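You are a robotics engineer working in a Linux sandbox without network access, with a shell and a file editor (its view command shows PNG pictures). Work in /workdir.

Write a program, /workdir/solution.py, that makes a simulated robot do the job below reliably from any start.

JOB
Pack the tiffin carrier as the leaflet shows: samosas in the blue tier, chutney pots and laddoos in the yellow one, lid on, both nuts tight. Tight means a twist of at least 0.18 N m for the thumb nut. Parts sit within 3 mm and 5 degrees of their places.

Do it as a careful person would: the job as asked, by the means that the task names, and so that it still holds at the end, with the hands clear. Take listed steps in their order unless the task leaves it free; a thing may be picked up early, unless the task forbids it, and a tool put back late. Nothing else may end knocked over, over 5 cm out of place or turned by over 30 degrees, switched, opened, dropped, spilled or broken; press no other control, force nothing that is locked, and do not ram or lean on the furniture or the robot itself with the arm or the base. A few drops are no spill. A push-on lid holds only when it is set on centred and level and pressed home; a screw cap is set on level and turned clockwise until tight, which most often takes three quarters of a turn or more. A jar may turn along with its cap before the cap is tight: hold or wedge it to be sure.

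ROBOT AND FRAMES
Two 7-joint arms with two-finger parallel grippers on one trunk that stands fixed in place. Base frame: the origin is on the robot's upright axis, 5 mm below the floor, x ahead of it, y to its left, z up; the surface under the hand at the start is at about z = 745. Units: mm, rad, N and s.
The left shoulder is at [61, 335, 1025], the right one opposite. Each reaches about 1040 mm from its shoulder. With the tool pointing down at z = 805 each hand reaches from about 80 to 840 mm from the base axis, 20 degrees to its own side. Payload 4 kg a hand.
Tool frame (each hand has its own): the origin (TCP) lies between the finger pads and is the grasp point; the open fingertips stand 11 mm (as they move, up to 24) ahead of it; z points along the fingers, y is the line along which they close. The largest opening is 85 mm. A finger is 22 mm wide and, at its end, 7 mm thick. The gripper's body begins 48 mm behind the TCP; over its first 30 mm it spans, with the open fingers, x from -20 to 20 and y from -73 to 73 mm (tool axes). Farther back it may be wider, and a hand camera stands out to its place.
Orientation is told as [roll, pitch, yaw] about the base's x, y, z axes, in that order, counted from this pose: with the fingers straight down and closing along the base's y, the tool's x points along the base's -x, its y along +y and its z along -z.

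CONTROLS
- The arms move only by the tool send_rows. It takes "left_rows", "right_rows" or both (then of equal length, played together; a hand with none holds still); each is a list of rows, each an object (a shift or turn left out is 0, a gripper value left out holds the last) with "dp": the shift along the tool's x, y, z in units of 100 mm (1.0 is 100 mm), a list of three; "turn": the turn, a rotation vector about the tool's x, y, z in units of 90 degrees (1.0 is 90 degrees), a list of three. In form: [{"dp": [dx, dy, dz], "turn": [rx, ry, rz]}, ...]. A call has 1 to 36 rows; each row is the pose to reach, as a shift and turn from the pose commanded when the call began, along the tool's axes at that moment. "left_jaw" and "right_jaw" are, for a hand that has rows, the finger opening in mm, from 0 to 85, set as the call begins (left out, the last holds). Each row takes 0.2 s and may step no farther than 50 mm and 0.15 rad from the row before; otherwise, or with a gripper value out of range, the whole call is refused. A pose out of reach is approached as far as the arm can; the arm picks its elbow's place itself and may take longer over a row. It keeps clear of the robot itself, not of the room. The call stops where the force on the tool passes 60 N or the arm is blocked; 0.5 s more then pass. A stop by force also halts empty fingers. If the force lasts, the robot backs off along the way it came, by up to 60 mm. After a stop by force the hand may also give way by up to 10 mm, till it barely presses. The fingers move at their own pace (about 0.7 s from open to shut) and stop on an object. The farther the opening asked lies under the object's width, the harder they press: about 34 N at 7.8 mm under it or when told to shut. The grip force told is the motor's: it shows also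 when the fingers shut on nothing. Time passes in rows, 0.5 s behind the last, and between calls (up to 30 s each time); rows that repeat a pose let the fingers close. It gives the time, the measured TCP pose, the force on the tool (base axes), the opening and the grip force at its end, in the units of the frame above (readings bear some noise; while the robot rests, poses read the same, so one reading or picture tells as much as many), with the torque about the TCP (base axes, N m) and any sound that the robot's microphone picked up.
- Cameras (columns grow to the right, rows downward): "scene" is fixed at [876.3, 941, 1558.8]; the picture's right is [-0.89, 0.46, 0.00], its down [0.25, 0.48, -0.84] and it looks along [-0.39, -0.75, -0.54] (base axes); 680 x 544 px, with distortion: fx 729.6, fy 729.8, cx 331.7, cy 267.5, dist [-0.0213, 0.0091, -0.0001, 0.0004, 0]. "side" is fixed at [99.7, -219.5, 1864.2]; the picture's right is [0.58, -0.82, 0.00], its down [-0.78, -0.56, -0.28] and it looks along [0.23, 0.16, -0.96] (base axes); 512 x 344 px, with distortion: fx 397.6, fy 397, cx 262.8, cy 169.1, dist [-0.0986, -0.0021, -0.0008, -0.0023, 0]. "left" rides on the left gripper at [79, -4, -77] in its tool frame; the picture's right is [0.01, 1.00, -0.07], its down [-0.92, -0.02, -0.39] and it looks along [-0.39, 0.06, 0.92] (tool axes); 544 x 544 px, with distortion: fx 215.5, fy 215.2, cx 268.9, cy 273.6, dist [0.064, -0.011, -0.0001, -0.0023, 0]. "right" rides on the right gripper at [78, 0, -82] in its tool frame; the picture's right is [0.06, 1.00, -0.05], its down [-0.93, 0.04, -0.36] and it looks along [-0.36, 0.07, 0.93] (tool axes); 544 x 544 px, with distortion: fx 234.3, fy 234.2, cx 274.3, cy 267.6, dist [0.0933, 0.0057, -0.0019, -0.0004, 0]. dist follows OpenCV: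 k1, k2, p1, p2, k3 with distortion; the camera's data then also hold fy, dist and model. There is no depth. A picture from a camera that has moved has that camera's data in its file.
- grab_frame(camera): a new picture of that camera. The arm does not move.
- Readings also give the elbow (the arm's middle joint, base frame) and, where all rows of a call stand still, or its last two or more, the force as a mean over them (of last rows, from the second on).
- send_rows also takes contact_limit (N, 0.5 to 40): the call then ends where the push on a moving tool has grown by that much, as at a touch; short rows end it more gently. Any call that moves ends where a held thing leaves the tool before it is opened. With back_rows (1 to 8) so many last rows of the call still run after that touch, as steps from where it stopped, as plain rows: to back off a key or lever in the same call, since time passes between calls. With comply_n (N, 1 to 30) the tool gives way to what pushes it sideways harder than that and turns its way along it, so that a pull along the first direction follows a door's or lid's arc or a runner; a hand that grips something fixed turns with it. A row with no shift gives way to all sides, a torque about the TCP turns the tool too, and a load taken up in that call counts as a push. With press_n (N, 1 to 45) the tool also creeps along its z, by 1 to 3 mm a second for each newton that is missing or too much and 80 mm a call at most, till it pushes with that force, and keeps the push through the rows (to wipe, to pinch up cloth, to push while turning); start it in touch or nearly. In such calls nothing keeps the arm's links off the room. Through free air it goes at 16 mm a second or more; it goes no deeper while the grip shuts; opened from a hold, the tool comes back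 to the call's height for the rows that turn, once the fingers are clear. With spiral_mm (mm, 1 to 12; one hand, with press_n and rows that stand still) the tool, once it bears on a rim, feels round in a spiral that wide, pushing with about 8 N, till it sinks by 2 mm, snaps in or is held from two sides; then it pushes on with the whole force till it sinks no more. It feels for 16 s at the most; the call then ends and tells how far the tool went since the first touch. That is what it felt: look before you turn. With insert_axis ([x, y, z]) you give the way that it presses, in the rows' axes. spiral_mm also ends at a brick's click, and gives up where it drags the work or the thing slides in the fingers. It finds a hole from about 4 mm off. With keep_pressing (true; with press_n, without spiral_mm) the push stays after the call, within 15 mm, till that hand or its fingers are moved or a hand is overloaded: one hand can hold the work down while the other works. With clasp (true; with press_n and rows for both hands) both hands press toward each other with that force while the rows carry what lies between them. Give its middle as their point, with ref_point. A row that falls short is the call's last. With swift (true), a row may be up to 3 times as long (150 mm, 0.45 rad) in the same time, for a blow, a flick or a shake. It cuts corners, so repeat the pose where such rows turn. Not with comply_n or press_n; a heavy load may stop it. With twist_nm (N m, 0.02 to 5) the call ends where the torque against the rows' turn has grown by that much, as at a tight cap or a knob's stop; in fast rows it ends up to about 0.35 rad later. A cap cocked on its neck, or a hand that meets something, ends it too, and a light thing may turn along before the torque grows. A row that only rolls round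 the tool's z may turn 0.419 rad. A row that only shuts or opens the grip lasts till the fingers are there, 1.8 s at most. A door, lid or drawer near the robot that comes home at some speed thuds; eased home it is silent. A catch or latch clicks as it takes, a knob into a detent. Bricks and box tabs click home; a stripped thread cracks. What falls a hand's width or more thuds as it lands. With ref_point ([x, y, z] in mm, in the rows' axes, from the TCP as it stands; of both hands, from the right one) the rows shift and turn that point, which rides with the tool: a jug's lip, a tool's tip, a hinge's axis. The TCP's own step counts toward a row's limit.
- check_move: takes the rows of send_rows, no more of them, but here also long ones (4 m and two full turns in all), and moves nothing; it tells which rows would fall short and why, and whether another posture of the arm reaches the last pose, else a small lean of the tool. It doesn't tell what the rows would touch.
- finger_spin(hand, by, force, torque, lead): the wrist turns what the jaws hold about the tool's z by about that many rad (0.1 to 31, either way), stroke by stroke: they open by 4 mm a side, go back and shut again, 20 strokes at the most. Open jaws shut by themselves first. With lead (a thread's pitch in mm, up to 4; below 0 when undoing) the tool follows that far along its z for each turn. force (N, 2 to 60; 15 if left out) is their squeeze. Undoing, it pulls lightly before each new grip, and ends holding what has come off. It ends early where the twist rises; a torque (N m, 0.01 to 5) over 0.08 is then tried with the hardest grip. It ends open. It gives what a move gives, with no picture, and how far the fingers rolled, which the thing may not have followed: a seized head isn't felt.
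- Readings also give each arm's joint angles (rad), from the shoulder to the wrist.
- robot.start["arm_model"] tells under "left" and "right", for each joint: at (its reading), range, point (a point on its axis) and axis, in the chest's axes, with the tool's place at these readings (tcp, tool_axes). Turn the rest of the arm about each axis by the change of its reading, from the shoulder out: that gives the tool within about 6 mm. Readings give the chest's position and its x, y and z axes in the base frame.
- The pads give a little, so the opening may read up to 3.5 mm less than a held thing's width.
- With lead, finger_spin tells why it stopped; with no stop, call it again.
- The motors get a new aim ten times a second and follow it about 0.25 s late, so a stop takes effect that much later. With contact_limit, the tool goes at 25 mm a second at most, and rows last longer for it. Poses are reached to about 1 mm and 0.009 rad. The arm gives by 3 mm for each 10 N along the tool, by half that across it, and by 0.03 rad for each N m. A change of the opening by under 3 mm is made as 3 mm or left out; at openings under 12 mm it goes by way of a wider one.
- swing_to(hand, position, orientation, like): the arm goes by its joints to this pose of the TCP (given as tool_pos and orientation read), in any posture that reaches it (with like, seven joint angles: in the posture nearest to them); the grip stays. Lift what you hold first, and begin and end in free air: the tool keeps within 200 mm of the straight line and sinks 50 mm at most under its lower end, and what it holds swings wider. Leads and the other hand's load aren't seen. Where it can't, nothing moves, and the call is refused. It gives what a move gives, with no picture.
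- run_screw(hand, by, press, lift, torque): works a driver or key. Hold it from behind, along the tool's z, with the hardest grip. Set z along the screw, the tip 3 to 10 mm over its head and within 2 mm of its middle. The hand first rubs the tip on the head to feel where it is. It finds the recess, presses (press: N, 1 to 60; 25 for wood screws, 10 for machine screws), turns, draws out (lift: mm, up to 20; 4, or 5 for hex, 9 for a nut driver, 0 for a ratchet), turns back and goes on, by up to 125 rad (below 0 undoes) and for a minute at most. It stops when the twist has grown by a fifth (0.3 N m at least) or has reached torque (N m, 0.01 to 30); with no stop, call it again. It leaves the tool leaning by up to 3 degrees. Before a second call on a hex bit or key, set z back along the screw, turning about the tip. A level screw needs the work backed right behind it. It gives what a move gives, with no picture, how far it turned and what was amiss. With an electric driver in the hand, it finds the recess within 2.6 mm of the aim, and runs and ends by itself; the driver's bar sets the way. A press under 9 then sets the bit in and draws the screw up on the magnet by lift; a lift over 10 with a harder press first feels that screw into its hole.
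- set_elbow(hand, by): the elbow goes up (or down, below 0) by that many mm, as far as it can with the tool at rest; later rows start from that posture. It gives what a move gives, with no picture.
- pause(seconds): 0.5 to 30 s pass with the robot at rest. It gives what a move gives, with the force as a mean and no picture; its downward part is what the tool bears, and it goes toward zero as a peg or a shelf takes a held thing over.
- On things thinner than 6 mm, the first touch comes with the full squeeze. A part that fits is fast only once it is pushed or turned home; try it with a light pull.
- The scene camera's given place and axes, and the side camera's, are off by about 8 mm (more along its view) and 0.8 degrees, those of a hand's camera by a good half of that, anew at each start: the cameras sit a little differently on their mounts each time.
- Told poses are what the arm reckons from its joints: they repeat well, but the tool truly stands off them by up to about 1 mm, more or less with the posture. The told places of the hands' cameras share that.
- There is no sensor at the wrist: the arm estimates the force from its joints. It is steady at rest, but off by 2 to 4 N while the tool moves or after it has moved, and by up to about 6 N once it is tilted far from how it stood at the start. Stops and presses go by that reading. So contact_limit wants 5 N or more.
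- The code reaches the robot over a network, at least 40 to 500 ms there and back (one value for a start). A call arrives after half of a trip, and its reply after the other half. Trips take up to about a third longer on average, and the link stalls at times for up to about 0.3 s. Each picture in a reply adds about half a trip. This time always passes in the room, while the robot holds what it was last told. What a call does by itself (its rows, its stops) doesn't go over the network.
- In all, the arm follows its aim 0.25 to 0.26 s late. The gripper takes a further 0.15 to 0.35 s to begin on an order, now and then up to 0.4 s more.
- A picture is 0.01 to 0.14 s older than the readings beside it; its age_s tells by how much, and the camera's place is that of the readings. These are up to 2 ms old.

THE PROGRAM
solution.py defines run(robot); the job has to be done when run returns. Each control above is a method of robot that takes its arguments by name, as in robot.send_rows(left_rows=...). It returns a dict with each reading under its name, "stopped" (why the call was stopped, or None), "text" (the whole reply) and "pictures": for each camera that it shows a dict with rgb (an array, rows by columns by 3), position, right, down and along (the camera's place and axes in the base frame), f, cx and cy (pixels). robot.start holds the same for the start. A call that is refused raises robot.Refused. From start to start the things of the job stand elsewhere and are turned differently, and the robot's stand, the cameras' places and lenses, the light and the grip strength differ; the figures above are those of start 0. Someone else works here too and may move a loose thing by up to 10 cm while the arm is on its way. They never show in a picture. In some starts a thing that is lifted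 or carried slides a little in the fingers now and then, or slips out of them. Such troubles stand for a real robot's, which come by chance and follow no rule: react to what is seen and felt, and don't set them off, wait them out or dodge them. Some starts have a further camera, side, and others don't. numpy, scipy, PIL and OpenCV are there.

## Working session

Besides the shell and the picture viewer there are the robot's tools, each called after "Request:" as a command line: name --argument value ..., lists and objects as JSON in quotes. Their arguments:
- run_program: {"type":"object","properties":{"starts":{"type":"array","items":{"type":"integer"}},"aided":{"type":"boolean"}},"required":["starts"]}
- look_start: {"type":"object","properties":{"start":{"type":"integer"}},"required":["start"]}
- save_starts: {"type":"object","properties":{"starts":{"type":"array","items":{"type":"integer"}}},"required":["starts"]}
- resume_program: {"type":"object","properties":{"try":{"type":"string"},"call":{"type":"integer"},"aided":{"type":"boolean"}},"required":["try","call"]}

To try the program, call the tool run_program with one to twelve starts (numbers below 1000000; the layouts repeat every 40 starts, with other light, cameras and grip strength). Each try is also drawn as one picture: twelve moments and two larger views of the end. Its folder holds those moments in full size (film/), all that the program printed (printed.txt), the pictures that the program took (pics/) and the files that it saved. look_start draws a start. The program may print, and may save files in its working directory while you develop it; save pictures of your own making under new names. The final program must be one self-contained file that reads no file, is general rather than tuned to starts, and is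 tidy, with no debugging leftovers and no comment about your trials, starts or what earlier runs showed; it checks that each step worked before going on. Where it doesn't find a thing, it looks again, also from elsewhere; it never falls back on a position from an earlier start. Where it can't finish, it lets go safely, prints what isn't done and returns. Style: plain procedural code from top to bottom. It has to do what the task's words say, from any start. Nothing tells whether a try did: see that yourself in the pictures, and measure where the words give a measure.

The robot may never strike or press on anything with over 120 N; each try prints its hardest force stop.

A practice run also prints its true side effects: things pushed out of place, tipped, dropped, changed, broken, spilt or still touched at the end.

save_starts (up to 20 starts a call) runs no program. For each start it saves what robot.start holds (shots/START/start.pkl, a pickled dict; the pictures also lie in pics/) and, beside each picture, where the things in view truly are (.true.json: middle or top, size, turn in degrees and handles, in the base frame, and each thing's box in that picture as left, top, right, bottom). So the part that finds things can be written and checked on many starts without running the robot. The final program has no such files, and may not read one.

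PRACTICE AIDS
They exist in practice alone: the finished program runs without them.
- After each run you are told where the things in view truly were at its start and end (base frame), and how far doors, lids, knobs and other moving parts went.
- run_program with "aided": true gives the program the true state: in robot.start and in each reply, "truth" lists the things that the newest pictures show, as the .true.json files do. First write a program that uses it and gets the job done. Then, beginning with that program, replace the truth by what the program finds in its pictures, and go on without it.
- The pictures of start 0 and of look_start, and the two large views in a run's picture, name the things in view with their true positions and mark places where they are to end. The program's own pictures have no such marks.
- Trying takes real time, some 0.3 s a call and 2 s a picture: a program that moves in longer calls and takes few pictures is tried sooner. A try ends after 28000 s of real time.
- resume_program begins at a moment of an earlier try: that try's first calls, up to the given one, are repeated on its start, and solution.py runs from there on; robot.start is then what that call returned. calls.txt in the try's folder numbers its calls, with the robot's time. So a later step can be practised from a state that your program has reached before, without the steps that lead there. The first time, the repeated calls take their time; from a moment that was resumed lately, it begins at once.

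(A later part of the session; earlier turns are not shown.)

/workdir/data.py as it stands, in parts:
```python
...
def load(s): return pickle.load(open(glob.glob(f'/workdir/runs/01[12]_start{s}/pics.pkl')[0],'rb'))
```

Request:
run_program --starts '[42,10,2,1,41,0,17,82]' --aided true

```text
start 42: the program ran to its end; ended at 1330 s after 757 calls; force stops 0; side effects: tiffin samosa broken; tiffin samosa broken; tiffin pot broken; tiffin laddoo broken; picture: runs/040_start42/film.png
truly, at the start (base frame, mm): tiffin frame middle [555.0, -103.0, 794.0], turned -95.0 degrees; blue tier middle [599.0, 239.0, 761.0], turned -109.0 degrees; yellow tier middle [584.0, -441.0, 761.0], turned 33.0 degrees; samosa middle [415.0, 59.0, 752.0], turned 168.0 degrees; samosa middle [430.0, -44.0, 752.0], turned -15.0 degrees; samosa middle [388.0, -141.0, 752.0], turned 13.0 degrees; samosa middle [405.0, -240.0, 752.0], turned -170.0 degrees; chutney pot middle [525.0, 65.0, 757.0], turned -158.0 degrees; laddoo middle [596.0, 58.0, 757.0], turned -153.0 degrees; chutney pot middle [392.0, 243.0, 757.0], turned -88.0 degrees; laddoo middle [439.0, 311.0, 750.0], turned -175.0 degrees; tiffin lid middle [360.0, -409.0, 761.0], turned -111.0 degrees; thumb nut middle [374.0, 120.0, 748.0], turned 138.0 degrees; thumb nut middle [629.0, -166.0, 748.0], turned 99.0 degrees; grey pastry board middle [479.0, -118.0, 737.0], turned -91.0 degrees; tiffin carrier leaflet middle [838.0, 6.0, 861.0], turned -93.0 degrees
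truly, at the end (base frame, mm): tiffin frame middle [555.0, -103.0, 794.0], turned -95.0 degrees; blue tier middle [599.0, 239.0, 761.0], turned -109.0 degrees; yellow tier middle [584.0, -441.0, 761.0], turned 33.0 degrees; samosa middle [415.0, 59.0, 752.0], turned 168.0 degrees; samosa middle [430.0, -44.0, 752.0], turned -15.0 degrees; samosa middle [389.0, -141.0, 752.0], turned 14.0 degrees; samosa middle [405.0, -240.0, 752.0], turned -170.0 degrees; chutney pot middle [526.0, 66.0, 757.0], turned -158.0 degrees; laddoo middle [597.0, 59.0, 757.0], turned -155.0 degrees; chutney pot middle [392.0, 243.0, 757.0], turned -88.0 degrees; laddoo middle [439.0, 311.0, 750.0], turned -175.0 degrees; tiffin lid middle [360.0, -409.0, 761.0], turned -111.0 degrees; thumb nut middle [374.0, 120.0, 748.0], turned 138.0 degrees; thumb nut middle [629.0, -166.0, 748.0], turned 99.0 degrees; grey pastry board middle [479.0, -118.0, 737.0], turned -91.0 degrees; tiffin carrier leaflet middle [838.0, 6.0, 861.0], turned -93.0 degrees
Not done: both nuts tight
cpu 22 {'pick_up!': 4}

start 10: the program ran to its end; ended at 1252 s after 849 calls; force stops 0; side effects: tiffin samosa broken; tiffin samosa broken; tiffin pot broken; tiffin laddoo broken; picture: runs/040_start10/film.png
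truly, at the start (base frame, mm): tiffin frame middle [729.0, -93.0, 808.0], turned -97.0 degrees; blue tier middle [584.0, -344.0, 773.0], turned 15.0 degrees; yellow tier middle [830.0, -414.0, 773.0], turned 163.0 degrees; samosa middle [640.0, 76.0, 763.0], turned 164.0 degrees; samosa middle [593.0, -16.0, 763.0], turned -159.0 degrees; samosa middle [804.0, -295.0, 763.0], turned -153.0 degrees; samosa middle [566.0, -189.0, 763.0], turned 91.0 degrees; chutney pot middle [688.0, 312.0, 765.0], turned 63.0 degrees; laddoo middle [699.0, 162.0, 769.0], turned 64.0 degrees; chutney pot middle [638.0, 194.0, 769.0], turned -136.0 degrees; laddoo middle [644.0, 140.0, 769.0], turned -113.0 degrees; tiffin lid middle [814.0, 154.0, 773.0], turned -137.0 degrees; thumb nut middle [567.0, 192.0, 760.0], turned -173.0 degrees; thumb nut middle [755.0, -211.0, 760.0], turned 11.0 degrees; grey pastry board middle [695.0, -83.0, 748.0], turned -96.0 degrees
truly, at the end (base frame, mm): tiffin frame middle [729.0, -93.0, 808.0], turned -97.0 degrees; blue tier middle [584.0, -344.0, 773.0], turned 15.0 degrees; yellow tier middle [830.0, -414.0, 773.0], turned 163.0 degrees; samosa middle [640.0, 79.0, 763.0], turned 164.0 degrees; samosa middle [593.0, -16.0, 763.0], turned -159.0 degrees; samosa middle [804.0, -295.0, 763.0], turned -153.0 degrees; samosa middle [567.0, -190.0, 763.0], turned 91.0 degrees; chutney pot middle [688.0, 313.0, 765.0], turned 63.0 degrees; laddoo middle [699.0, 162.0, 769.0], turned 64.0 degrees; chutney pot middle [638.0, 193.0, 769.0], turned -132.0 degrees; laddoo middle [642.0, 138.0, 769.0], turned -108.0 degrees; tiffin lid middle [814.0, 154.0, 773.0], turned -137.0 degrees; thumb nut middle [567.0, 192.0, 760.0], turned -173.0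 degrees; thumb nut middle [755.0, -211.0, 760.0], turned 11.0 degrees; grey pastry board middle [695.0, -83.0, 748.0], turned -96.0 degrees
Not done: both nuts tight
cpu 24 {'pick_up!': 4, 'locate!': 1}

start 2: the program ran to its end; ended at 1146 s after 845 calls; force stops 0; side effects: tiffin samosa broken; tiffin samosa broken; tiffin laddoo broken; tiffin pot broken; picture: runs/040_start2/film.png
truly, at the start (base frame, mm): tiffin frame middle [555.0, -103.0, 794.0], turned -95.0 degrees; blue tier middle [599.0, 239.0, 761.0], turned -109.0 degrees; yellow tier middle [584.0, -441.0, 761.0], turned 33.0 degrees; samosa middle [415.0, 59.0, 752.0], turned 168.0 degrees; samosa middle [430.0, -44.0, 752.0], turned -15.0 degrees; samosa middle [388.0, -141.0, 752.0], turned 13.0 degrees; samosa middle [405.0, -240.0, 752.0], turned -170.0 degrees; chutney pot middle [525.0, 65.0, 757.0], turned -158.0 degrees; laddoo middle [596.0, 58.0, 757.0], turned -153.0 degrees; chutney pot middle [392.0, 243.0, 757.0], turned -88.0 degrees; laddoo middle [449.0, 317.0, 750.0], turned -165.0 degrees; tiffin lid middle [360.0, -409.0, 761.0], turned -111.0 degrees; thumb nut middle [374.0, 120.0, 748.0], turned 138.0 degrees; thumb nut middle [629.0, -166.0, 748.0], turned 99.0 degrees; grey pastry board middle [479.0, -118.0, 737.0], turned -91.0 degrees
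truly, at the end (base frame, mm): tiffin frame middle [555.0, -103.0, 794.0], turned -95.0 degrees; blue tier middle [599.0, 239.0, 761.0], turned -109.0 degrees; yellow tier middle [584.0, -441.0, 761.0], turned 33.0 degrees; samosa middle [370.0, 28.0, 752.0], turned 168.0 degrees; samosa middle [430.0, -44.0, 752.0], turned -15.0 degrees; samosa middle [388.0, -141.0, 752.0], turned 13.0 degrees; samosa middle [405.0, -240.0, 752.0], turned -170.0 degrees; chutney pot middle [525.0, 65.0, 757.0], turned -158.0 degrees; laddoo middle [597.0, 59.0, 757.0], turned -154.0 degrees; chutney pot middle [391.0, 243.0, 757.0], turned -88.0 degrees; laddoo middle [449.0, 317.0, 750.0], turned -165.0 degrees; tiffin lid middle [360.0, -409.0, 761.0], turned -111.0 degrees; thumb nut middle [374.0, 120.0, 748.0], turned 138.0 degrees; thumb nut middle [629.0, -166.0, 748.0], turned 99.0 degrees; grey pastry board middle [479.0, -118.0, 737.0], turned -91.0 degrees
Not done: both nuts tight
cpu 24 {'locate!': 2, 'look_round': 1, 'pick_up!': 5}

start 1: the program ran to its end; ended at 1166 s after 825 calls; force stops 0; side effects: tiffin samosa broken; tiffin samosa broken; tiffin pot broken; tiffin laddoo broken; picture: runs/040_start1/film.png
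truly, at the start (base frame, mm): tiffin frame middle [645.0, -99.0, 811.0], turned -85.0 degrees; blue tier middle [700.0, -450.0, 777.0], turned -176.0 degrees; yellow tier middle [670.0, 224.0, 777.0], turned -4.0 degrees; samosa middle [466.0, 78.0, 767.0], turned -121.0 degrees; samosa middle [487.0, -37.0, 767.0], turned -140.0 degrees; samosa middle [471.0, -124.0, 767.0], turned 28.0 degrees; samosa middle [470.0, -216.0, 767.0], turned -141.0 degrees; chutney pot middle [554.0, 135.0, 772.0], turned -83.0 degrees; laddoo middle [526.0, 326.0, 765.0], turned 171.0 degrees; chutney pot middle [431.0, 180.0, 772.0], turned -36.0 degrees; laddoo middle [428.0, 276.0, 772.0], turned -144.0 degrees; tiffin lid middle [478.0, -338.0, 776.0], turned -159.0 degrees; thumb nut middle [527.0, 48.0, 763.0], turned 72.0 degrees; thumb nut middle [751.0, -81.0, 763.0], turned -89.0 degrees; grey pastry board middle [591.0, -88.0, 752.0], turned -90.0 degrees
truly, at the end (base frame, mm): tiffin frame middle [645.0, -99.0, 811.0], turned -85.0 degrees; blue tier middle [700.0, -450.0, 777.0], turned -176.0 degrees; yellow tier middle [670.0, 224.0, 777.0], turned -4.0 degrees; samosa middle [466.0, 78.0, 767.0], turned -121.0 degrees; samosa middle [488.0, -37.0, 767.0], turned -140.0 degrees; samosa middle [471.0, -124.0, 767.0], turned 28.0 degrees; samosa middle [469.0, -216.0, 767.0], turned -141.0 degrees; chutney pot middle [554.0, 135.0, 772.0], turned -83.0 degrees; laddoo middle [526.0, 326.0, 765.0], turned 171.0 degrees; chutney pot middle [432.0, 180.0, 772.0], turned -36.0 degrees; laddoo middle [511.0, 223.0, 772.0], turned -146.0 degrees; tiffin lid middle [478.0, -338.0, 776.0], turned -159.0 degrees; thumb nut middle [527.0, 48.0, 763.0], turned 72.0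 degrees; thumb nut middle [751.0, -81.0, 763.0], turned -89.0 degrees; grey pastry board middle [591.0, -88.0, 752.0], turned -90.0 degrees
Not done: both nuts tight
cpu 25 {'pick_up!': 6, 'locate!': 1}

start 41: the program ran to its end; ended at 1254 s after 854 calls; force stops 0; side effects: tiffin pot broken; tiffin laddoo broken; picture: runs/040_start41/film.png
truly, at the start (base frame, mm): tiffin frame middle [645.0, -99.0, 811.0], turned -85.0 degrees; blue tier middle [700.0, -450.0, 777.0], turned -176.0 degrees; yellow tier middle [670.0, 224.0, 777.0], turned -4.0 degrees; samosa middle [466.0, 78.0, 767.0], turned -121.0 degrees; samosa middle [487.0, -37.0, 767.0], turned -140.0 degrees; samosa middle [471.0, -124.0, 767.0], turned 28.0 degrees; samosa middle [470.0, -216.0, 767.0], turned -141.0 degrees; chutney pot middle [554.0, 135.0, 772.0], turned -83.0 degrees; laddoo middle [526.0, 326.0, 765.0], turned 171.0 degrees; chutney pot middle [431.0, 180.0, 772.0], turned -36.0 degrees; laddoo middle [428.0, 276.0, 772.0], turned -144.0 degrees; tiffin lid middle [478.0, -338.0, 776.0], turned -159.0 degrees; thumb nut middle [527.0, 48.0, 763.0], turned 72.0 degrees; thumb nut middle [751.0, -81.0, 763.0], turned -89.0 degrees; grey pastry board middle [591.0, -88.0, 752.0], turned -90.0 degrees
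truly, at the end (base frame, mm): tiffin frame middle [645.0, -99.0, 811.0], turned -85.0 degrees; blue tier middle [700.0, -450.0, 777.0], turned -176.0 degrees; yellow tier middle [670.0, 224.0, 777.0], turned -4.0 degrees; samosa middle [466.0, 78.0, 767.0], turned -121.0 degrees; samosa middle [487.0, -37.0, 767.0], turned -140.0 degrees; samosa middle [470.0, -123.0, 767.0], turned 28.0 degrees; samosa middle [470.0, -216.0, 767.0], turned -141.0 degrees; chutney pot middle [555.0, 136.0, 772.0], turned -86.0 degrees; laddoo middle [526.0, 326.0, 765.0], turned 171.0 degrees; chutney pot middle [431.0, 180.0, 772.0], turned -36.0 degrees; laddoo middle [429.0, 276.0, 772.0], turned -148.0 degrees; tiffin lid middle [478.0, -338.0, 776.0], turned -159.0 degrees; thumb nut middle [527.0, 48.0, 763.0], turned 72.0 degrees; thumb nut middle [751.0, -81.0, 763.0], turned -89.0 degrees; grey pastry board middle [591.0, -88.0, 752.0], turned -90.0 degrees; tiffin carrier leaflet middle [939.0, 24.0, 872.0], turned -76.0 degrees
Not done: both nuts tight
cpu 24 {'pick_up!': 4}

start 0: the program ran to its end; ended at 1208 s after 892 calls; force stops 0; side effects: none; picture: runs/040_start0/film.png
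truly, at the start (base frame, mm): tiffin frame middle [513.0, -122.0, 806.0], turned -82.0 degrees; blue tier middle [537.0, -426.0, 772.0], turned -41.0 degrees; yellow tier middle [366.0, -422.0, 772.0], turned 84.0 degrees; samosa middle [333.0, 4.0, 763.0], turned -77.0 degrees; samosa middle [344.0, -71.0, 763.0], turned -90.0 degrees; samosa middle [323.0, 114.0, 763.0], turned -137.0 degrees; samosa middle [339.0, -248.0, 763.0], turned -57.0 degrees; chutney pot middle [416.0, 216.0, 768.0], turned 120.0 degrees; laddoo middle [334.0, 292.0, 760.0], turned -80.0 degrees; chutney pot middle [316.0, 178.0, 768.0], turned -73.0 degrees; laddoo middle [611.0, -20.0, 768.0], turned 145.0 degrees; tiffin lid middle [548.0, 97.0, 772.0], turned -47.0 degrees; thumb nut middle [411.0, -9.0, 760.0], turned 142.0 degrees; thumb nut middle [371.0, -181.0, 760.0], turned -52.0 degrees; grey pastry board middle [461.0, -151.0, 749.0], turned -89.0 degrees; tiffin carrier leaflet middle [795.0, -168.0, 889.0], turned -90.0 degrees
truly, at the end (base frame, mm): tiffin frame middle [513.0, -122.0, 806.0], turned -82.0 degrees; blue tier middle [537.0, -426.0, 772.0], turned -41.0 degrees; yellow tier middle [366.0, -422.0, 772.0], turned 84.0 degrees; samosa middle [333.0, 4.0, 763.0], turned -77.0 degrees; samosa middle [344.0, -70.0, 763.0], turned -90.0 degrees; samosa middle [323.0, 114.0, 763.0], turned -137.0 degrees; samosa middle [340.0, -248.0, 763.0], turned -57.0 degrees; chutney pot middle [416.0, 215.0, 768.0], turned 121.0 degrees; laddoo middle [334.0, 292.0, 760.0], turned -80.0 degrees; chutney pot middle [316.0, 178.0, 768.0], turned -73.0 degrees; laddoo middle [611.0, -20.0, 768.0], turned 150.0 degrees; tiffin lid middle [548.0, 97.0, 772.0], turned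 -47.0 degrees; thumb nut middle [411.0, -9.0, 760.0], turned 142.0 degrees; thumb nut middle [371.0, -181.0, 760.0], turned -52.0 degrees; grey pastry board middle [461.0, -151.0, 749.0], turned -89.0 degrees
Not done: both nuts tight
cpu 22 {'pick_up!': 4}

start 17: the program ran to its end; ended at 1240 s after 920 calls; force stops 0; side effects: tiffin samosa broken; tiffin laddoo broken; picture: runs/040_start17/film.png
truly, at the start (base frame, mm): tiffin frame middle [648.0, -176.0, 812.0], turned -74.0 degrees; blue tier middle [734.0, -450.0, 778.0], turned 71.0 degrees; yellow tier middle [545.0, -439.0, 778.0], turned 61.0 degrees; samosa middle [564.0, -7.0, 768.0], turned 45.0 degrees; samosa middle [479.0, -76.0, 768.0], turned 160.0 degrees; samosa middle [478.0, 41.0, 768.0], turned 19.0 degrees; samosa middle [479.0, -234.0, 768.0], turned 34.0 degrees; chutney pot middle [555.0, 237.0, 771.0], turned -130.0 degrees; laddoo middle [763.0, -57.0, 773.0], turned 126.0 degrees; chutney pot middle [434.0, 210.0, 774.0], turned 26.0 degrees; laddoo middle [513.0, 179.0, 773.0], turned 64.0 degrees; tiffin lid middle [673.0, 105.0, 777.0], turned 54.0 degrees; thumb nut middle [779.0, -194.0, 765.0], turned 176.0 degrees; thumb nut middle [589.0, -314.0, 765.0], turned -4.0 degrees; grey pastry board middle [607.0, -165.0, 754.0], turned -83.0 degrees
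truly, at the end (base frame, mm): tiffin frame middle [648.0, -176.0, 812.0], turned -74.0 degrees; blue tier middle [734.0, -450.0, 778.0], turned 71.0 degrees; yellow tier middle [545.0, -439.0, 778.0], turned 61.0 degrees; samosa middle [564.0, -7.0, 768.0], turned 45.0 degrees; samosa middle [479.0, -76.0, 768.0], turned 160.0 degrees; samosa middle [479.0, 40.0, 768.0], turned 19.0 degrees; samosa middle [479.0, -234.0, 768.0], turned 34.0 degrees; chutney pot middle [555.0, 239.0, 771.0], turned -129.0 degrees; laddoo middle [765.0, -57.0, 773.0], turned 123.0 degrees; chutney pot middle [433.0, 209.0, 774.0], turned 25.0 degrees; laddoo middle [513.0, 178.0, 773.0], turned 64.0 degrees; tiffin lid middle [673.0, 105.0, 777.0], turned 54.0 degrees; thumb nut middle [779.0, -194.0, 765.0], turned 176.0 degrees; thumb nut middle [589.0, -314.0, 765.0], turned -4.0 degrees; grey pastry board middle [607.0, -165.0, 754.0], turned -83.0 degrees
Not done: both nuts tight
cpu 25 {'pick_up!': 4}

start 82: the program ran to its end; ended at 1289 s after 957 calls; force stops 0; side effects: tiffin samosa broken; tiffin samosa broken; tiffin pot broken; picture: runs/040_start82/film.png
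truly, at the start (base frame, mm): tiffin frame middle [555.0, -103.0, 794.0], turned -95.0 degrees; blue tier middle [599.0, 239.0, 761.0], turned -109.0 degrees; yellow tier middle [584.0, -441.0, 761.0], turned 33.0 degrees; samosa middle [415.0, 59.0, 752.0], turned 168.0 degrees; samosa middle [430.0, -44.0, 752.0], turned -15.0 degrees; samosa middle [388.0, -141.0, 752.0], turned 13.0 degrees; samosa middle [405.0, -240.0, 752.0], turned -170.0 degrees; chutney pot middle [525.0, 65.0, 757.0], turned -158.0 degrees; laddoo middle [596.0, 58.0, 757.0], turned -153.0 degrees; chutney pot middle [392.0, 243.0, 757.0], turned -88.0 degrees; laddoo middle [450.0, 312.0, 749.0], turned -164.0 degrees; tiffin lid middle [360.0, -409.0, 761.0], turned -111.0 degrees; thumb nut middle [374.0, 120.0, 748.0], turned 138.0 degrees; thumb nut middle [629.0, -166.0, 748.0], turned 99.0 degrees; grey pastry board middle [479.0, -118.0, 737.0], turned -91.0 degrees
truly, at the end (base frame, mm): tiffin frame middle [555.0, -103.0, 794.0], turned -95.0 degrees; blue tier middle [599.0, 239.0, 761.0], turned -109.0 degrees; yellow tier middle [584.0, -441.0, 761.0], turned 33.0 degrees; samosa middle [415.0, 59.0, 752.0], turned 168.0 degrees; samosa middle [430.0, -45.0, 752.0], turned -16.0 degrees; samosa middle [388.0, -141.0, 752.0], turned 13.0 degrees; samosa middle [405.0, -240.0, 752.0], turned -170.0 degrees; chutney pot middle [526.0, 65.0, 757.0], turned -159.0 degrees; laddoo middle [597.0, 59.0, 757.0], turned -156.0 degrees; chutney pot middle [392.0, 243.0, 757.0], turned -88.0 degrees; laddoo middle [450.0, 312.0, 749.0], turned -164.0 degrees; tiffin lid middle [360.0, -409.0, 761.0], turned -111.0 degrees; thumb nut middle [374.0, 120.0, 748.0], turned 138.0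 degrees; thumb nut middle [629.0, -166.0, 748.0], turned 99.0 degrees; grey pastry board middle [479.0, -118.0, 737.0], turned -91.0 degrees; tiffin carrier leaflet middle [838.0, 6.0, 861.0], turned -93.0 degrees
Not done: both nuts tight
cpu 23 {'pick_up!': 4}
```

```bash
cd /workdir; cat > t7.py <<'E'
import pickle,glob,numpy as np
for f in sorted(glob.glob('/workdir/runs/040*/out.pkl')):
    F,s,O=pickle.load(open(f,'rb')); print(f[18:26],F,round(s,3))
    for n,h,o in O:
        D=np.array([(d,np.mean(f_[1:])) for d,r,l in o for w,f_,k in r if not k]); m=(D[:,1]>0.25)&(D[:,1]<6)
        first=min([d for d,r,l in o if np.mean([np.mean(x[1][1:]) for x in r])>0.3] or [0]); m&=(D[:,0]>=first)&(D[:,0]<first+0.8)
        k,b=np.polyfit(D[m,0],D[m,1],1); sd=np.std(D[m,1]-k*D[m,0]-b)
        print('  %s %s d0 %.2f k %.1f sd(mm) %.2f end %.2f%s'%(n[0],h,-b/k,k,sd/k,o[-1][0],'!' if o[-1][1][-1][2] else ''),'lift',' '.join('%.2f:%.2f:%d'%(d,np.mean(r[-1][1][1:]),l) for d,r,l in o if l is not None),'| F',' '.join('%.1f'%np.mean([np.mean(x[1][1:]) for x in r]) for d,r,l in o if d>=first))
E
python3 t7.py
```

```text
start0/o [27.1, 25.6] 1.0
  s r d0 -2.50 k 0.5 sd(mm) 1.27 end 0.90! lift 0.15:0.87:8 0.30:1.80:8 | F 1.2 1.0 1.1 1.6 1.4 2.1
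  s r d0 -0.32 k 1.7 sd(mm) 0.34 end 0.90! lift 0.15:0.77:8 0.30:1.77:8 | F 0.9 1.0 1.2 1.6 1.7 2.5
  l r d0 -0.93 k 0.5 sd(mm) 0.20 end 1.80! lift -0.15:0.27:8 0.60:0.73:8 | F 0.4 0.1 0.1 0.1 0.1 0.8 0.7 0.9 1.0 1.0 1.2 1.3 1.9 1.8
  p l d0 -0.27 k 2.9 sd(mm) 0.25 end 1.95 lift 0.00:0.70:9 0.15:1.90:8 | F 1.0 1.2 1.7 1.6 2.3 3.2 3.2 3.3 3.4 3.3 4.2 4.4 4.5 4.3
start1/o [59.3, 59.6] 1.043
  s r d0 -2.18 k 0.2 sd(mm) 0.69 end 1.05! lift 0.00:0.37:7 0.15:0.40:7 | F 0.4 0.4 0.5 0.4 0.5 0.5 0.8 0.5
  s r d0 -8.25 k 0.0 sd(mm) 1.73 end 0.75! lift -0.15:0.43:0 0.00:0.43:0 0.15:0.20:0 0.30:0.27:0 0.45:0.37:6 0.60:0.50:0 | F 0.4 0.5 0.2 0.2 0.5 0.4 0.5
  l l d0 -1.10 k 0.7 sd(mm) 0.69 end 1.35! lift -0.45:0.53:8 -0.30:0.60:8 | F 0.6 0.6 0.3 0.5 0.8 1.0 1.5 1.4 1.9 2.3 6.0 5.5 5.6
  p l d0 -0.69 k 1.8 sd(mm) 0.46 end 1.05! lift -0.30:0.93:8 -0.15:0.70:8 | F 1.1 0.6 1.0 1.5 1.8 2.1 3.0 6.2 8.6 0.0
start10/ [56.1, 68.7] 1.046
  s r d0 -0.48 k 0.7 sd(mm) 0.36 end 0.75! lift 0.00:0.23:0 0.15:0.20:0 0.30:0.40:8 0.45:0.37:8 | F 0.6 0.6 0.2 0.7
  s l d0 -1.14 k 0.4 sd(mm) 0.19 end 0.90! lift -0.30:0.37:0 -0.15:0.37:0 0.00:0.33:0 0.15:0.53:0 0.30:0.53:8 0.45:0.70:0 0.60:0.40:0 0.75:0.93:8 | F 0.4 0.5 0.3 0.5 0.6 0.7 0.5 1.2 0.7
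  l l d0 -0.51 k 0.8 sd(mm) 0.51 end 1.80! lift 0.00:0.90:7 0.15:0.67:7 | F 0.5 0.7 0.3 0.4 0.6 1.2 1.2 1.5 1.8 1.8 2.2 3.3 3.8
  p l d0 -3.08 k 0.3 sd(mm) 1.80 end 1.35! lift -0.60:0.23:0 -0.45:0.23:0 -0.30:0.57:7 -0.15:0.77:4 0.30:1.47:7 | F 0.7 0.5 0.1 0.1 1.8 0.5 1.5 2.1 3.0 3.2 3.5 0.1
start17/ [18.7, 26.4] 1.043
  s r d0 -0.40 k 0.9 sd(mm) 0.27 end 0.75! lift -0.45:0.50:8 0.15:0.37:8 | F 0.6 0.5 0.7 0.6 0.9
  s r d0 -6.85 k 0.1 sd(mm) 3.10 end 0.75! lift 0.00:0.43:8 0.15:0.23:8 | F 0.6 0.3 0.7 0.6 0.7 0.4
  l r d0 -1.74 k 0.3 sd(mm) 0.27 end 1.95! lift 0.00:0.57:8 0.15:0.20:0 0.75:0.63:8 | F 0.5 0.3 0.1 0.1 0.1 0.6 0.3 0.4 0.4 0.7 0.8 0.9 0.9 0.0
  p l d0 -0.97 k 1.3 sd(mm) 0.50 end 1.95 lift -0.60:0.37:7 -0.45:0.20:7 | F 0.4 0.3 0.1 0.4 0.9 1.3 1.8 2.4 2.2 3.4 3.4 3.5 3.2 3.6 3.6 4.8 5.3 4.2
start2/o [64.6, 58.5] 1.004
  s r d0 -0.56 k 1.1 sd(mm) 0.40 end 1.05! lift -0.15:0.73:7 0.00:0.30:8 | F 0.7 0.4 0.3 1.0 1.2 1.2 1.7 2.4 1.4
  s r d0 -0.83 k 1.0 sd(mm) 0.65 end 1.20! lift -0.60:0.30:7 -0.45:0.23:7 | F 1.0 0.9 1.2 1.3 1.3 1.9 3.5 3.1
  l r d0 -0.78 k 0.9 sd(mm) 0.44 end 0.90! lift -0.45:0.23:8 -0.30:0.27:7 | F 0.3 0.4 0.2 0.1 0.9 0.8 0.7 1.0 1.1 1.4
  p l d0 -0.65 k 1.5 sd(mm) 0.41 end 0.90! lift -0.30:0.77:8 -0.15:0.47:8 | F 1.0 0.6 0.4 1.3 1.5 1.6 2.3 2.6 4.1
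start41/ [74.9, 74.5] 1.044
  s r d0 -0.51 k 1.8 sd(mm) 0.37 end 0.60! lift -0.30:1.00:7 -0.15:0.53:8 | F 1.2 0.5 0.4 1.1 1.3 2.1 1.0
  s r d0 -0.79 k 1.2 sd(mm) 0.45 end 1.05! lift -0.45:0.23:6 -0.30:0.50:7 0.00:1.57:8 | F 0.5 0.5 0.0 0.8 0.7 1.5 1.7 2.0 2.6 5.0 5.0
  l l d0 -0.22 k 0.6 sd(mm) 0.26 end 1.80! lift -0.60:0.27:0 0.15:0.37:0 0.30:0.20:0 0.45:0.20:0 0.60:0.27:0 0.90:0.73:8 1.05:0.73:8 | F 0.3 0.2 0.1 0.3 0.1 0.8 0.7 0.6 0.6 1.1 1.1 0.3
  p l d0 -1.25 k 0.7 sd(mm) 0.59 end 1.20! lift -0.60:0.37:8 -0.45:0.23:5 0.00:1.63:8 | F 0.4 0.3 0.0 0.1 1.5 0.7 1.1 1.4 1.4 3.5 2.4 4.9 5.1
start42/ [73.4, 73.4] 1.003
  s r d0 -0.99 k 0.6 sd(mm) 0.36 end 0.75! lift -0.60:0.43:8 -0.15:0.20:6 0.00:0.30:8 | F 0.3 0.2 0.1 0.1 0.3 0.6 0.4 0.6 0.4 1.0
  s r d0 -1.15 k 0.4 sd(mm) 0.64 end 0.90! lift -0.15:0.50:7 0.00:0.53:7 | F 0.6 0.5 0.6 0.4 0.3 0.9 0.5 0.7
  l r d0 -0.98 k 0.4 sd(mm) 0.61 end 1.20! lift -0.30:0.37:7 0.15:0.37:8 | F 0.4 0.4 0.2 0.5 0.4 0.7 0.3 0.0
  p r d0 -1.00 k 1.3 sd(mm) 0.48 end 0.75! lift -0.60:0.53:8 -0.45:0.30:8 | F 0.6 0.5 0.1 1.0 1.3 1.3 1.9 2.8 2.8 3.0
start82/ [52.2, 52.4] 1.006
  s r d0 -0.73 k 0.7 sd(mm) 0.48 end 1.50! lift 0.00:0.53:7 0.30:0.40:7 | F 0.6 0.3 0.4 0.8 0.8 0.8 1.3 2.0 2.0 2.7 2.5
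  s r d0 -0.43 k 1.0 sd(mm) 0.32 end 1.20! lift 0.00:0.73:8 0.15:0.40:8 | F 0.8 0.4 0.5 0.7 1.0 1.2 1.4 2.4 2.2
  l r d0 0.07 k 2.0 sd(mm) 0.44 end 1.95 lift 0.30:0.93:8 0.45:0.73:7 | F 1.0 0.6 0.9 1.1 2.2 2.2 3.2 3.4 4.5 5.5 5.7 5.1
  p r d0 -0.50 k 1.6 sd(mm) 0.12 end 1.35! lift -0.30:0.27:8 -0.15:0.40:5 0.45:1.30:8 | F 0.4 0.5 0.1 0.1 0.1 1.6 1.0 1.3 1.8 1.9 4.6 3.8
```

```bash
cd /workdir && cat > x/j2.py <<'E'
import pickle, numpy as np
def run(robot):
    h='right'; O=[]
    def jaw(j,pic=False,n=5):
        r=robot.send_rows(**{h+'_rows':[{}]*n,h+'_jaw':float(j)})
        O.append((j,r[h+'_grip_width'],r[h+'_finger_force'],r['clock'],robot.grab_frame(camera=h)['pictures'][h]['rgb'] if pic else None))
    for k in range(30): jaw(47.4,True); jaw(44,True)
    for k in range(30): jaw(57); jaw(44,True)
    for k in range(40): jaw(50); jaw(45-0.05*k,True)
    pickle.dump(O,open('out.pkl','wb'))
E
cp x/j2.py solution.py
```

```text
(no output)
```

Request:
run_program --starts '[42]' --aided true

```text
start 42: the program ran to its end; ended at 529 s after 330 calls; force stops 0; side effects: none; picture: runs/041_start42/film.png
truly, at the start (base frame, mm): tiffin frame middle [555.0, -103.0, 794.0], turned -95.0 degrees; blue tier middle [599.0, 239.0, 761.0], turned -109.0 degrees; yellow tier middle [584.0, -441.0, 761.0], turned 33.0 degrees; samosa middle [415.0, 59.0, 752.0], turned 168.0 degrees; samosa middle [430.0, -44.0, 752.0], turned -15.0 degrees; samosa middle [388.0, -141.0, 752.0], turned 13.0 degrees; samosa middle [405.0, -240.0, 752.0], turned -170.0 degrees; chutney pot middle [525.0, 65.0, 757.0], turned -158.0 degrees; laddoo middle [596.0, 58.0, 757.0], turned -153.0 degrees; chutney pot middle [392.0, 243.0, 757.0], turned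 -88.0 degrees; laddoo middle [439.0, 311.0, 750.0], turned -175.0 degrees; tiffin lid middle [360.0, -409.0, 761.0], turned -111.0 degrees; thumb nut middle [374.0, 120.0, 748.0], turned 138.0 degrees; thumb nut middle [629.0, -166.0, 748.0], turned 99.0 degrees; grey pastry board middle [479.0, -118.0, 737.0], turned -91.0 degrees; tiffin carrier leaflet middle [838.0, 6.0, 861.0], turned -93.0 degrees
truly, at the end (base frame, mm): tiffin frame middle [555.0, -103.0, 794.0], turned -95.0 degrees; blue tier middle [599.0, 239.0, 761.0], turned -109.0 degrees; yellow tier middle [584.0, -441.0, 761.0], turned 33.0 degrees; samosa middle [415.0, 59.0, 752.0], turned 168.0 degrees; samosa middle [430.0, -44.0, 752.0], turned -15.0 degrees; samosa middle [388.0, -141.0, 752.0], turned 13.0 degrees; samosa middle [405.0, -240.0, 752.0], turned -170.0 degrees; chutney pot middle [525.0, 65.0, 757.0], turned -158.0 degrees; laddoo middle [596.0, 58.0, 757.0], turned -153.0 degrees; chutney pot middle [392.0, 243.0, 757.0], turned -88.0 degrees; laddoo middle [439.0, 311.0, 750.0], turned -175.0 degrees; tiffin lid middle [360.0, -409.0, 761.0], turned -111.0 degrees; thumb nut middle [374.0, 120.0, 748.0], turned 138.0 degrees; thumb nut middle [629.0, -166.0, 748.0], turned 99.0 degrees; grey pastry board middle [479.0, -118.0, 737.0], turned -91.0 degrees; tiffin carrier leaflet middle [838.0, 6.0, 861.0], turned -93.0 degrees
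```

```bash
cd /workdir && cat > t7.py <<'E'
import pickle,numpy as np,cv2
from PIL import Image
O=pickle.load(open('runs/041_start42/out.pkl','rb'))
ims=[(o,cv2.GaussianBlur(o[4].astype(np.float32).mean(2),(0,0),1.2)) for o in O if o[4] is not None]
ref=ims[1][1]
def sh(im,x0,x1):
    y0,y1=318,370; best=[]
    S=np.arange(-9,9.01,0.1)
    for s in S:
        w=cv2.warpAffine(im,np.float32([[1,0,-s-x0],[0,1,-y0]]),(x1-x0,y1-y0)); r=ref[y0:y1,x0:x1]
        best.append(np.corrcoef(w.ravel(),r.ravel())[0,1])
    return S[np.argmax(best)]
W=np.array([sh(im,280,360)-sh(im,160,240) for o,im in ims])
k=(W[0:60:2].mean()-W[1:60:2].mean())/3.4; W=(W-W[1:60:2].mean())/k+44
print(k)
E=[(w-o[0],o[1]-o[0]) for w,(o,_) in zip(W,ims)]
for a,b in ((0,60),(60,90),(90,130)): print(' '.join('%.1f/%.1f'%e for e in E[a:b]),np.std(E[a:b],0),np.mean(E[a:b],0),'\n')
E
python3 t7.py
```

```text
2.256862745098031
-0.4/-0.3 0.1/0.5 -0.3/-0.3 0.3/0.5 -0.1/0.1 0.2/0.5 -0.1/0.1 0.3/0.5 -0.1/-0.3 0.3/0.5 -0.1/0.1 0.4/0.5 -0.1/0.1 0.4/0.5 -0.1/0.1 0.4/0.8 -0.1/0.1 0.5/0.8 -0.0/0.1 0.3/0.5 -0.0/0.1 0.4/0.8 0.1/0.1 0.5/0.5 -0.1/0.1 0.5/0.8 -0.0/0.1 -0.4/-0.3 -0.0/0.1 -0.5/-0.3 0.2/0.1 -0.4/-0.3 0.1/0.1 -0.4/-0.3 0.2/0.5 -0.4/0.1 0.2/0.1 -0.4/0.1 0.1/0.1 -0.4/-0.3 0.1/0.1 -0.4/-0.3 0.1/0.1 -0.4/-0.3 0.2/0.1 -0.4/-0.3 0.1/0.1 -0.4/-0.3 0.1/0.1 -0.4/-0.3 0.1/0.1 0.4/0.8 -0.1/0.1 0.4/0.8 -0.1/0.1 0.5/0.8 0.1/0.1 -0.5/-0.3 0.2/0.1 -0.4/-0.3 [0.28874041 0.34856452] [1.06581410e-15 1.48333333e-01] 

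0.5/0.8 -0.5/-0.3 -0.5/-0.3 -0.4/0.1 -0.5/-0.3 -0.4/-0.3 -0.4/-0.3 -0.5/-0.3 -0.4/-0.3 -0.3/-0.3 -0.4/-0.3 -0.4/-0.3 -0.4/-0.3 -0.4/-0.3 0.4/0.5 0.4/0.8 0.5/0.5 -0.5/-0.3 -0.4/-0.3 -0.4/-0.3 -0.6/-0.3 0.4/0.8 0.4/0.8 0.4/0.5 0.5/0.8 0.4/0.8 0.3/0.5 0.4/0.5 0.4/0.5 0.4/0.5 [0.41235164 0.46932576] [-0.06350999  0.12      ] 

0.2/0.6 0.4/0.6 -0.5/-0.4 -0.3/-0.1 -0.4/-0.3 -0.4/0.0 -0.2/0.1 -0.3/-0.1 -0.3/-0.1 -0.3/-0.0 -0.2/0.0 -0.2/0.0 -0.1/0.1 -0.2/0.1 -0.1/0.2 0.0/0.2 0.1/0.3 0.2/0.4 0.2/0.4 0.3/0.8 0.4/0.5 0.3/0.5 0.4/0.6 0.4/0.6 -0.5/-0.1 -0.4/-0.0 -0.3/0.0 -0.2/0.1 -0.1/0.1 0.1/0.2 -0.0/0.2 0.1/0.2 0.1/0.3 0.2/0.4 0.1/0.4 0.3/0.5 0.4/0.9 0.4/0.6 -0.4/-0.2 -0.3/-0.1 [0.29051045 0.30108138] [-0.0216768  0.21     ] 
```

```bash
cd /workdir && cat > t7.py <<'E'
import pickle,glob,numpy as np
for f in sorted(glob.glob('/workdir/runs/040*/out.pkl')):
    F,s,O=pickle.load(open(f,'rb')); print(f[18:26],F,round(s,3))
    for n,h,o in O:
        W={'samosa':44.2,'laddoo':35.1,'pot':40.7}[n]*s; L={}
        for d,r,l in o:
            q=(W-d)/0.85-0.25
            for i,(w,f_,k) in enumerate(r):
                e=L.setdefault(int(round(q)),dict(f=[],w=[],l=[],k='',n=0)); e['n']+=1
                if k: e['k']='KICK%.1f'%(q-round(q))
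                elif abs(q-round(q))<0.33: e['f']+=f_[1:]; e['w'].append(W-w)
                if l is not None and i==len(r)-1: e['l'].append('%d'%l)
        print(' ',n[0],h,' | '.join('%d: %.1f F%.2f~%.2f n%d %s %s'%(q,np.mean(e['w'] or [q*.85])-q*.85,np.mean(e['f'] or [0]),np.std(e['f'] or [0]),e['n'],'L'+''.join(e['l']) if e['l'] else '',e['k']) for q,e in L.items() if e['f'] or e['k']))
E
python3 t7.py
```

```text
start0/o [27.1, 25.6] 1.0
  s r 52: 0.5 F0.08~0.05 n12 L8  | 51: 1.1 F1.38~0.61 n21 L8 KICK-0.3
  s r 52: 0.5 F0.04~0.06 n12 L8  | 51: 1.1 F1.56~0.69 n22 L8 KICK-0.3
  l r 42: 0.3 F0.07~0.07 n4   | 41: 0.2 F0.15~0.18 n12 L8  | 40: 0.8 F0.89~0.47 n26 L8  | 39: 1.0 F1.72~1.00 n22  KICK-0.1
  p l 48: 0.9 F0.05~0.05 n10 L9  | 47: 1.2 F2.21~1.02 n32 L8  | 46: 2.0 F3.82~0.61 n36  
start1/o [59.3, 59.6] 1.043
  s r 55: 0.1 F0.05~0.05 n4   | 54: 0.4 F0.28~0.23 n14 L77  | 53: 0.4 F0.60~0.43 n30  KICK-0.2
  s r 55: 0.5 F0.05~0.05 n4   | 54: 0.6 F0.33~0.20 n10 L0000  | 53: 0.6 F0.60~0.33 n6 L60 KICK0.1
  l l 43: 0.5 F0.46~0.44 n22 L88  | 42: 1.0 F1.81~0.70 n36   | 41: 1.0 F6.98~2.13 n11  KICK0.2
  p l 50: 0.6 F0.70~0.61 n20 L88  | 49: 1.0 F3.78~2.76 n30   | 48: 0.0 F0.00~0.00 n1  KICK0.5
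start10/ [56.1, 68.7] 1.046
  s r 55: 0.0 F0.04~0.06 n4   | 54: 0.7 F0.29~0.29 n12 L0088  | 53: 0.9 F0.88~0.20 n12  KICK0.3
  s l 55: 0.1 F0.15~0.17 n4   | 54: 0.7 F0.48~0.27 n12 L000080  | 53: 0.7 F1.16~0.31 n6 L08 KICK0.1
  l l 43: 0.4 F0.33~0.37 n16 L77  | 42: 0.7 F1.10~0.69 n36   | 41: 1.0 F3.16~2.27 n21  KICK-0.2
  p l 50: 0.3 F0.41~0.34 n10 L074  | 49: 0.9 F1.77~1.24 n32 L7  | 48: 0.0 F0.00~0.00 n7  KICK0.3
start17/ [18.7, 26.4] 1.043
  s r 55: 0.5 F0.03~0.05 n4 L8  | 54: 0.6 F0.24~0.31 n14 L8  | 53: 1.0 F0.80~0.39 n15  KICK0.1
  s r 55: 0.0 F0.07~0.05 n4   | 54: 0.6 F0.31~0.28 n14 L88  | 53: 1.1 F0.68~0.33 n15  KICK0.1
  l r 43: 0.3 F0.20~0.24 n10 L80  | 42: 0.5 F0.27~0.28 n20 L8  | 41: 0.7 F0.82~0.36 n31  KICK-0.5
  p l 50: 0.8 F0.43~0.62 n28 L77  | 49: 1.5 F2.67~1.01 n30   | 48: 2.1 F3.81~0.75 n36  
start2/o [64.6, 58.5] 1.004
  s r 53: 0.2 F0.07~0.05 n4   | 52: 0.5 F0.46~0.29 n18 L78  | 51: 0.9 F1.81~1.18 n26  KICK-0.3
  s r 53: -0.3 F0.25~0.17 n4 L77  | 52: 0.4 F0.34~0.51 n30   | 51: 0.8 F2.02~1.51 n34  KICK-0.4
  l r 42: 0.3 F0.20~0.20 n6 L87  | 41: 0.6 F0.60~0.50 n36   | 40: 0.9 F1.80~0.16 n10  KICK0.2
  p l 48: 0.7 F0.68~0.38 n18 L88  | 47: 1.0 F2.62~1.80 n28  KICK-0.2
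start41/ [74.9, 74.5] 1.044
  s r 55: 0.6 F0.03~0.05 n4   | 54: 0.7 F0.69~0.53 n22 L78  | 53: 1.4 F1.80~0.00 n8  KICK0.3
  s r 55: 0.6 F0.07~0.07 n4 L6  | 54: 0.6 F0.51~0.61 n18 L78  | 53: 1.0 F3.77~2.54 n30  KICK-0.2
  l l 43: 0.1 F0.08~0.09 n10 L0  | 42: 0.6 F0.34~0.37 n12 L00088  | 41: 0.6 F0.92~0.41 n25  KICK-0.3
  p l 50: 0.6 F0.47~0.61 n16 L858  | 49: 0.8 F2.09~1.85 n30   | 48: 0.8 F6.40~3.40 n11  KICK0.3
start42/ [73.4, 73.4] 1.003
  s r 52: 0.4 F0.29~0.31 n20 L68  | 51: 0.8 F0.70~0.70 n15  KICK0.0
  s r 52: 0.4 F0.44~0.30 n20 L77  | 51: 0.6 F0.72~0.35 n23  KICK-0.2
  l r 42: 0.0 F0.22~0.11 n6 L7  | 41: 0.4 F0.31~0.25 n18 L8  | 40: 0.9 F0.47~0.39 n25  KICK-0.3
  p r 48: 0.4 F0.73~0.65 n28 L88  | 47: 0.9 F3.04~1.08 n24  KICK-0.1
start82/ [52.2, 52.4] 1.006
  s r 53: 0.1 F0.07~0.05 n4   | 52: 0.6 F0.33~0.28 n16 L77  | 51: 0.6 F1.39~0.89 n30   | 50: 0.6 F3.70~1.30 n9  KICK0.3
  s r 53: 0.1 F0.05~0.08 n4   | 52: 0.5 F0.43~0.33 n20 L88  | 51: 0.4 F1.70~1.08 n27  KICK-0.4
  l r 42: -0.2 F0.08~0.11 n6   | 41: 0.6 F0.43~0.45 n16 L87  | 40: 0.8 F2.77~1.99 n36   | 39: 1.0 F5.42~2.43 n18  
  p r 48: 0.5 F0.26~0.23 n12 L85  | 47: 0.8 F1.50~0.81 n26 L8  | 46: 0.9 F5.70~3.40 n9  KICK0.3
```

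```bash
cd /workdir && cat > t7.py <<'E'
import pickle,glob,numpy as np
for st,ids in ((0,(0,3)),(1,(1,)),(10,(1,)),(42,(1,3)),(82,(0,))):
    F,s,O=pickle.load(open(f'runs/040_start{st}/out.pkl','rb')); print(st,F,round(s,3))
    for i in ids:
        n,h,o=O[i]; W={'samosa':44.2,'laddoo':35.1,'pot':40.7}[n]*s
        print(' ',n,'within sd %.2f'%np.sqrt(np.mean([np.var(x[1],ddof=1) for d,r,l in o for x in r if .3<np.mean(x[1])<2 and not x[2]])))
        for d,r,l in o[2:11]: print('   %.2f(%.2f)'%(d,(W-d)/.85),' '.join('%.1f/%.1f%s'%(W-w,np.mean(f),'!'*k) for w,f,k in r),'' if l is None else 'L%d'%l)
E
python3 t7.py
```

```text
0 [27.1, 25.6] 1.0
  samosa within sd 0.24
   -0.30(52.35) 44.7/0.1 44.7/0.1 
   -0.15(52.17) 44.7/0.0 44.7/0.1 
   0.00(51.99) 44.7/0.1 44.7/0.1 
   0.15(51.82) 44.4/1.6 44.4/0.8 L8
   0.30(51.64) 44.7/0.2 44.4/1.7 L8
   0.45(51.46) 44.4/0.6 44.7/1.1 44.4/1.5 44.4/1.1 44.7/0.7 44.4/1.6 
   0.60(51.29) 44.4/1.1 44.4/1.7 44.4/0.7 44.4/2.5 44.4/1.3 44.4/2.3 
   0.75(51.11) 44.4/1.2 44.4/2.0 44.4/1.1 44.4/2.3 44.4/1.0 44.4/1.5 
   0.90(50.94) 44.4/1.6! 
  pot within sd 0.31
   -0.30(48.23) 41.7/0.1 41.7/0.1 
   -0.15(48.05) 41.7/0.1 41.7/0.0 
   0.00(47.88) 41.1/1.4 41.1/0.7 L9
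   0.15(47.70) 41.1/0.4 41.1/1.9 L8
   0.30(47.52) 41.1/1.0 41.1/2.5 41.1/1.2 41.1/2.6 41.1/1.0 41.1/2.5 
   0.45(47.35) 41.1/1.1 41.1/2.3 41.1/0.8 41.1/2.5 41.1/0.4 41.1/2.2 
   0.60(47.17) 41.1/3.0 41.1/1.3 41.1/2.2 41.1/3.0 41.1/1.3 41.1/3.0 
   0.75(46.99) 41.1/3.2 41.1/2.9 41.1/4.0 41.1/3.1 41.1/3.4 41.1/2.9 
   0.90(46.82) 41.1/3.4 41.1/3.6 41.1/2.9 41.1/3.4 41.1/3.5 41.1/3.1 
1 [59.3, 59.6] 1.043
  samosa within sd 0.28
   -0.30(54.60) 46.5/0.3 46.5/0.1 
   -0.15(54.42) 46.5/0.4 46.5/0.6 L0
   0.00(54.25) 46.5/0.6 46.5/0.4 L0
   0.15(54.07) 46.5/0.1 46.5/0.2 L0
   0.30(53.89) 46.5/0.2 46.5/0.3 L0
   0.45(53.72) 45.5/0.6 45.5/0.3 L6
   0.60(53.54) 45.5/0.4 45.8/0.5 L0
   0.75(53.36) 45.8/0.7 45.1/0.1! 
10 [56.1, 68.7] 1.046
  samosa within sd 0.28
   -0.30(54.75) 46.4/0.5 46.4/0.3 L0
   -0.15(54.57) 46.8/0.4 46.8/0.4 L0
   0.00(54.40) 46.8/0.4 46.8/0.3 L0
   0.15(54.22) 46.8/0.5 46.8/0.6 L0
   0.30(54.04) 46.1/0.8 46.1/0.6 L8
   0.45(53.87) 46.1/0.6 46.1/0.8 L0
   0.60(53.69) 46.4/0.6 46.4/0.4 L0
   0.75(53.51) 45.7/1.3 45.7/1.0 L8
   0.90(53.34) 45.7/0.8 45.4/0.2! 
42 [73.4, 73.4] 1.003
  samosa within sd 0.35
   -0.30(52.50) 45.2/0.2 45.2/0.1 
   -0.15(52.32) 44.5/0.5 44.5/0.5 L7
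   0.00(52.15) 44.5/0.5 44.5/0.4 L7
   0.15(51.97) 44.5/0.6 44.5/0.6 44.5/0.6 44.5/0.5 44.5/0.6 44.5/0.3 
   0.30(51.80) 44.8/0.5 44.8/0.4 44.8/0.5 44.8/0.2 44.1/0.9 44.1/0.2 
   0.45(51.62) 44.1/0.5 44.1/0.5 44.5/0.6 44.5/0.2 44.5/0.2 44.5/0.3 
   0.60(51.44) 43.7/0.6 43.7/0.9 43.7/0.9 44.1/0.8 44.1/0.8 44.1/0.6 
   0.75(51.27) 44.1/0.8 44.1/0.7 44.1/0.6 44.1/0.4 44.5/0.7 44.5/0.1 
   0.90(51.09) 43.7/1.0 43.7/1.0 43.7/1.2 44.1/0.2 44.5/0.1! 
  pot within sd 0.33
   -0.30(48.37) 41.4/0.5 41.4/0.0 41.4/0.2 41.4/0.1 41.4/0.0 41.4/0.1 
   -0.15(48.20) 41.0/1.9 41.0/1.2 41.0/0.8 41.0/0.4 41.0/0.9 41.4/0.3 
   0.00(48.02) 41.4/0.4 41.0/2.1 41.0/2.1 41.0/1.1 41.0/1.1 41.0/0.9 
   0.15(47.84) 41.0/1.1 41.0/0.6 40.7/3.0 41.0/2.0 41.0/1.4 41.0/0.4 
   0.30(47.67) 40.7/3.0 41.0/2.5 41.0/1.6 41.0/1.0 41.0/0.8 40.7/3.2 
   0.45(47.49) 41.0/2.7 41.0/1.6 40.7/3.8 41.0/2.3 41.0/1.4 40.7/4.0 
   0.60(47.31) 41.0/2.6 41.0/2.0 40.7/3.8 41.0/2.5 41.0/2.0 40.7/3.9 
   0.75(47.14) 41.0/2.8 41.0/2.0 40.7/4.9 40.7/3.1 40.7/5.2 40.3/0.2! 
82 [52.2, 52.4] 1.006
  samosa within sd 0.35
   -0.30(52.66) 45.1/0.1 45.1/0.1 
   -0.15(52.48) 45.1/0.1 45.1/0.1 
   0.00(52.30) 44.4/0.6 44.4/0.4 L7
   0.15(52.13) 44.9/0.4 44.9/0.2 
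   0.30(51.95) 44.9/0.4 44.9/0.4 L7
   0.45(51.77) 43.9/1.6 44.4/1.2 44.4/0.8 44.4/0.7 44.4/0.5 44.4/0.7 
   0.60(51.60) 44.9/0.4 43.9/1.8 43.9/1.0 44.4/1.1 44.4/0.6 44.4/0.9 
   0.75(51.42) 44.4/0.4 43.9/1.6 43.9/1.2 44.4/1.2 44.4/0.8 44.4/0.5 
   0.90(51.24) 43.9/1.7 43.9/1.4 43.9/1.0 44.4/1.0 44.4/0.6 43.9/1.5 
```

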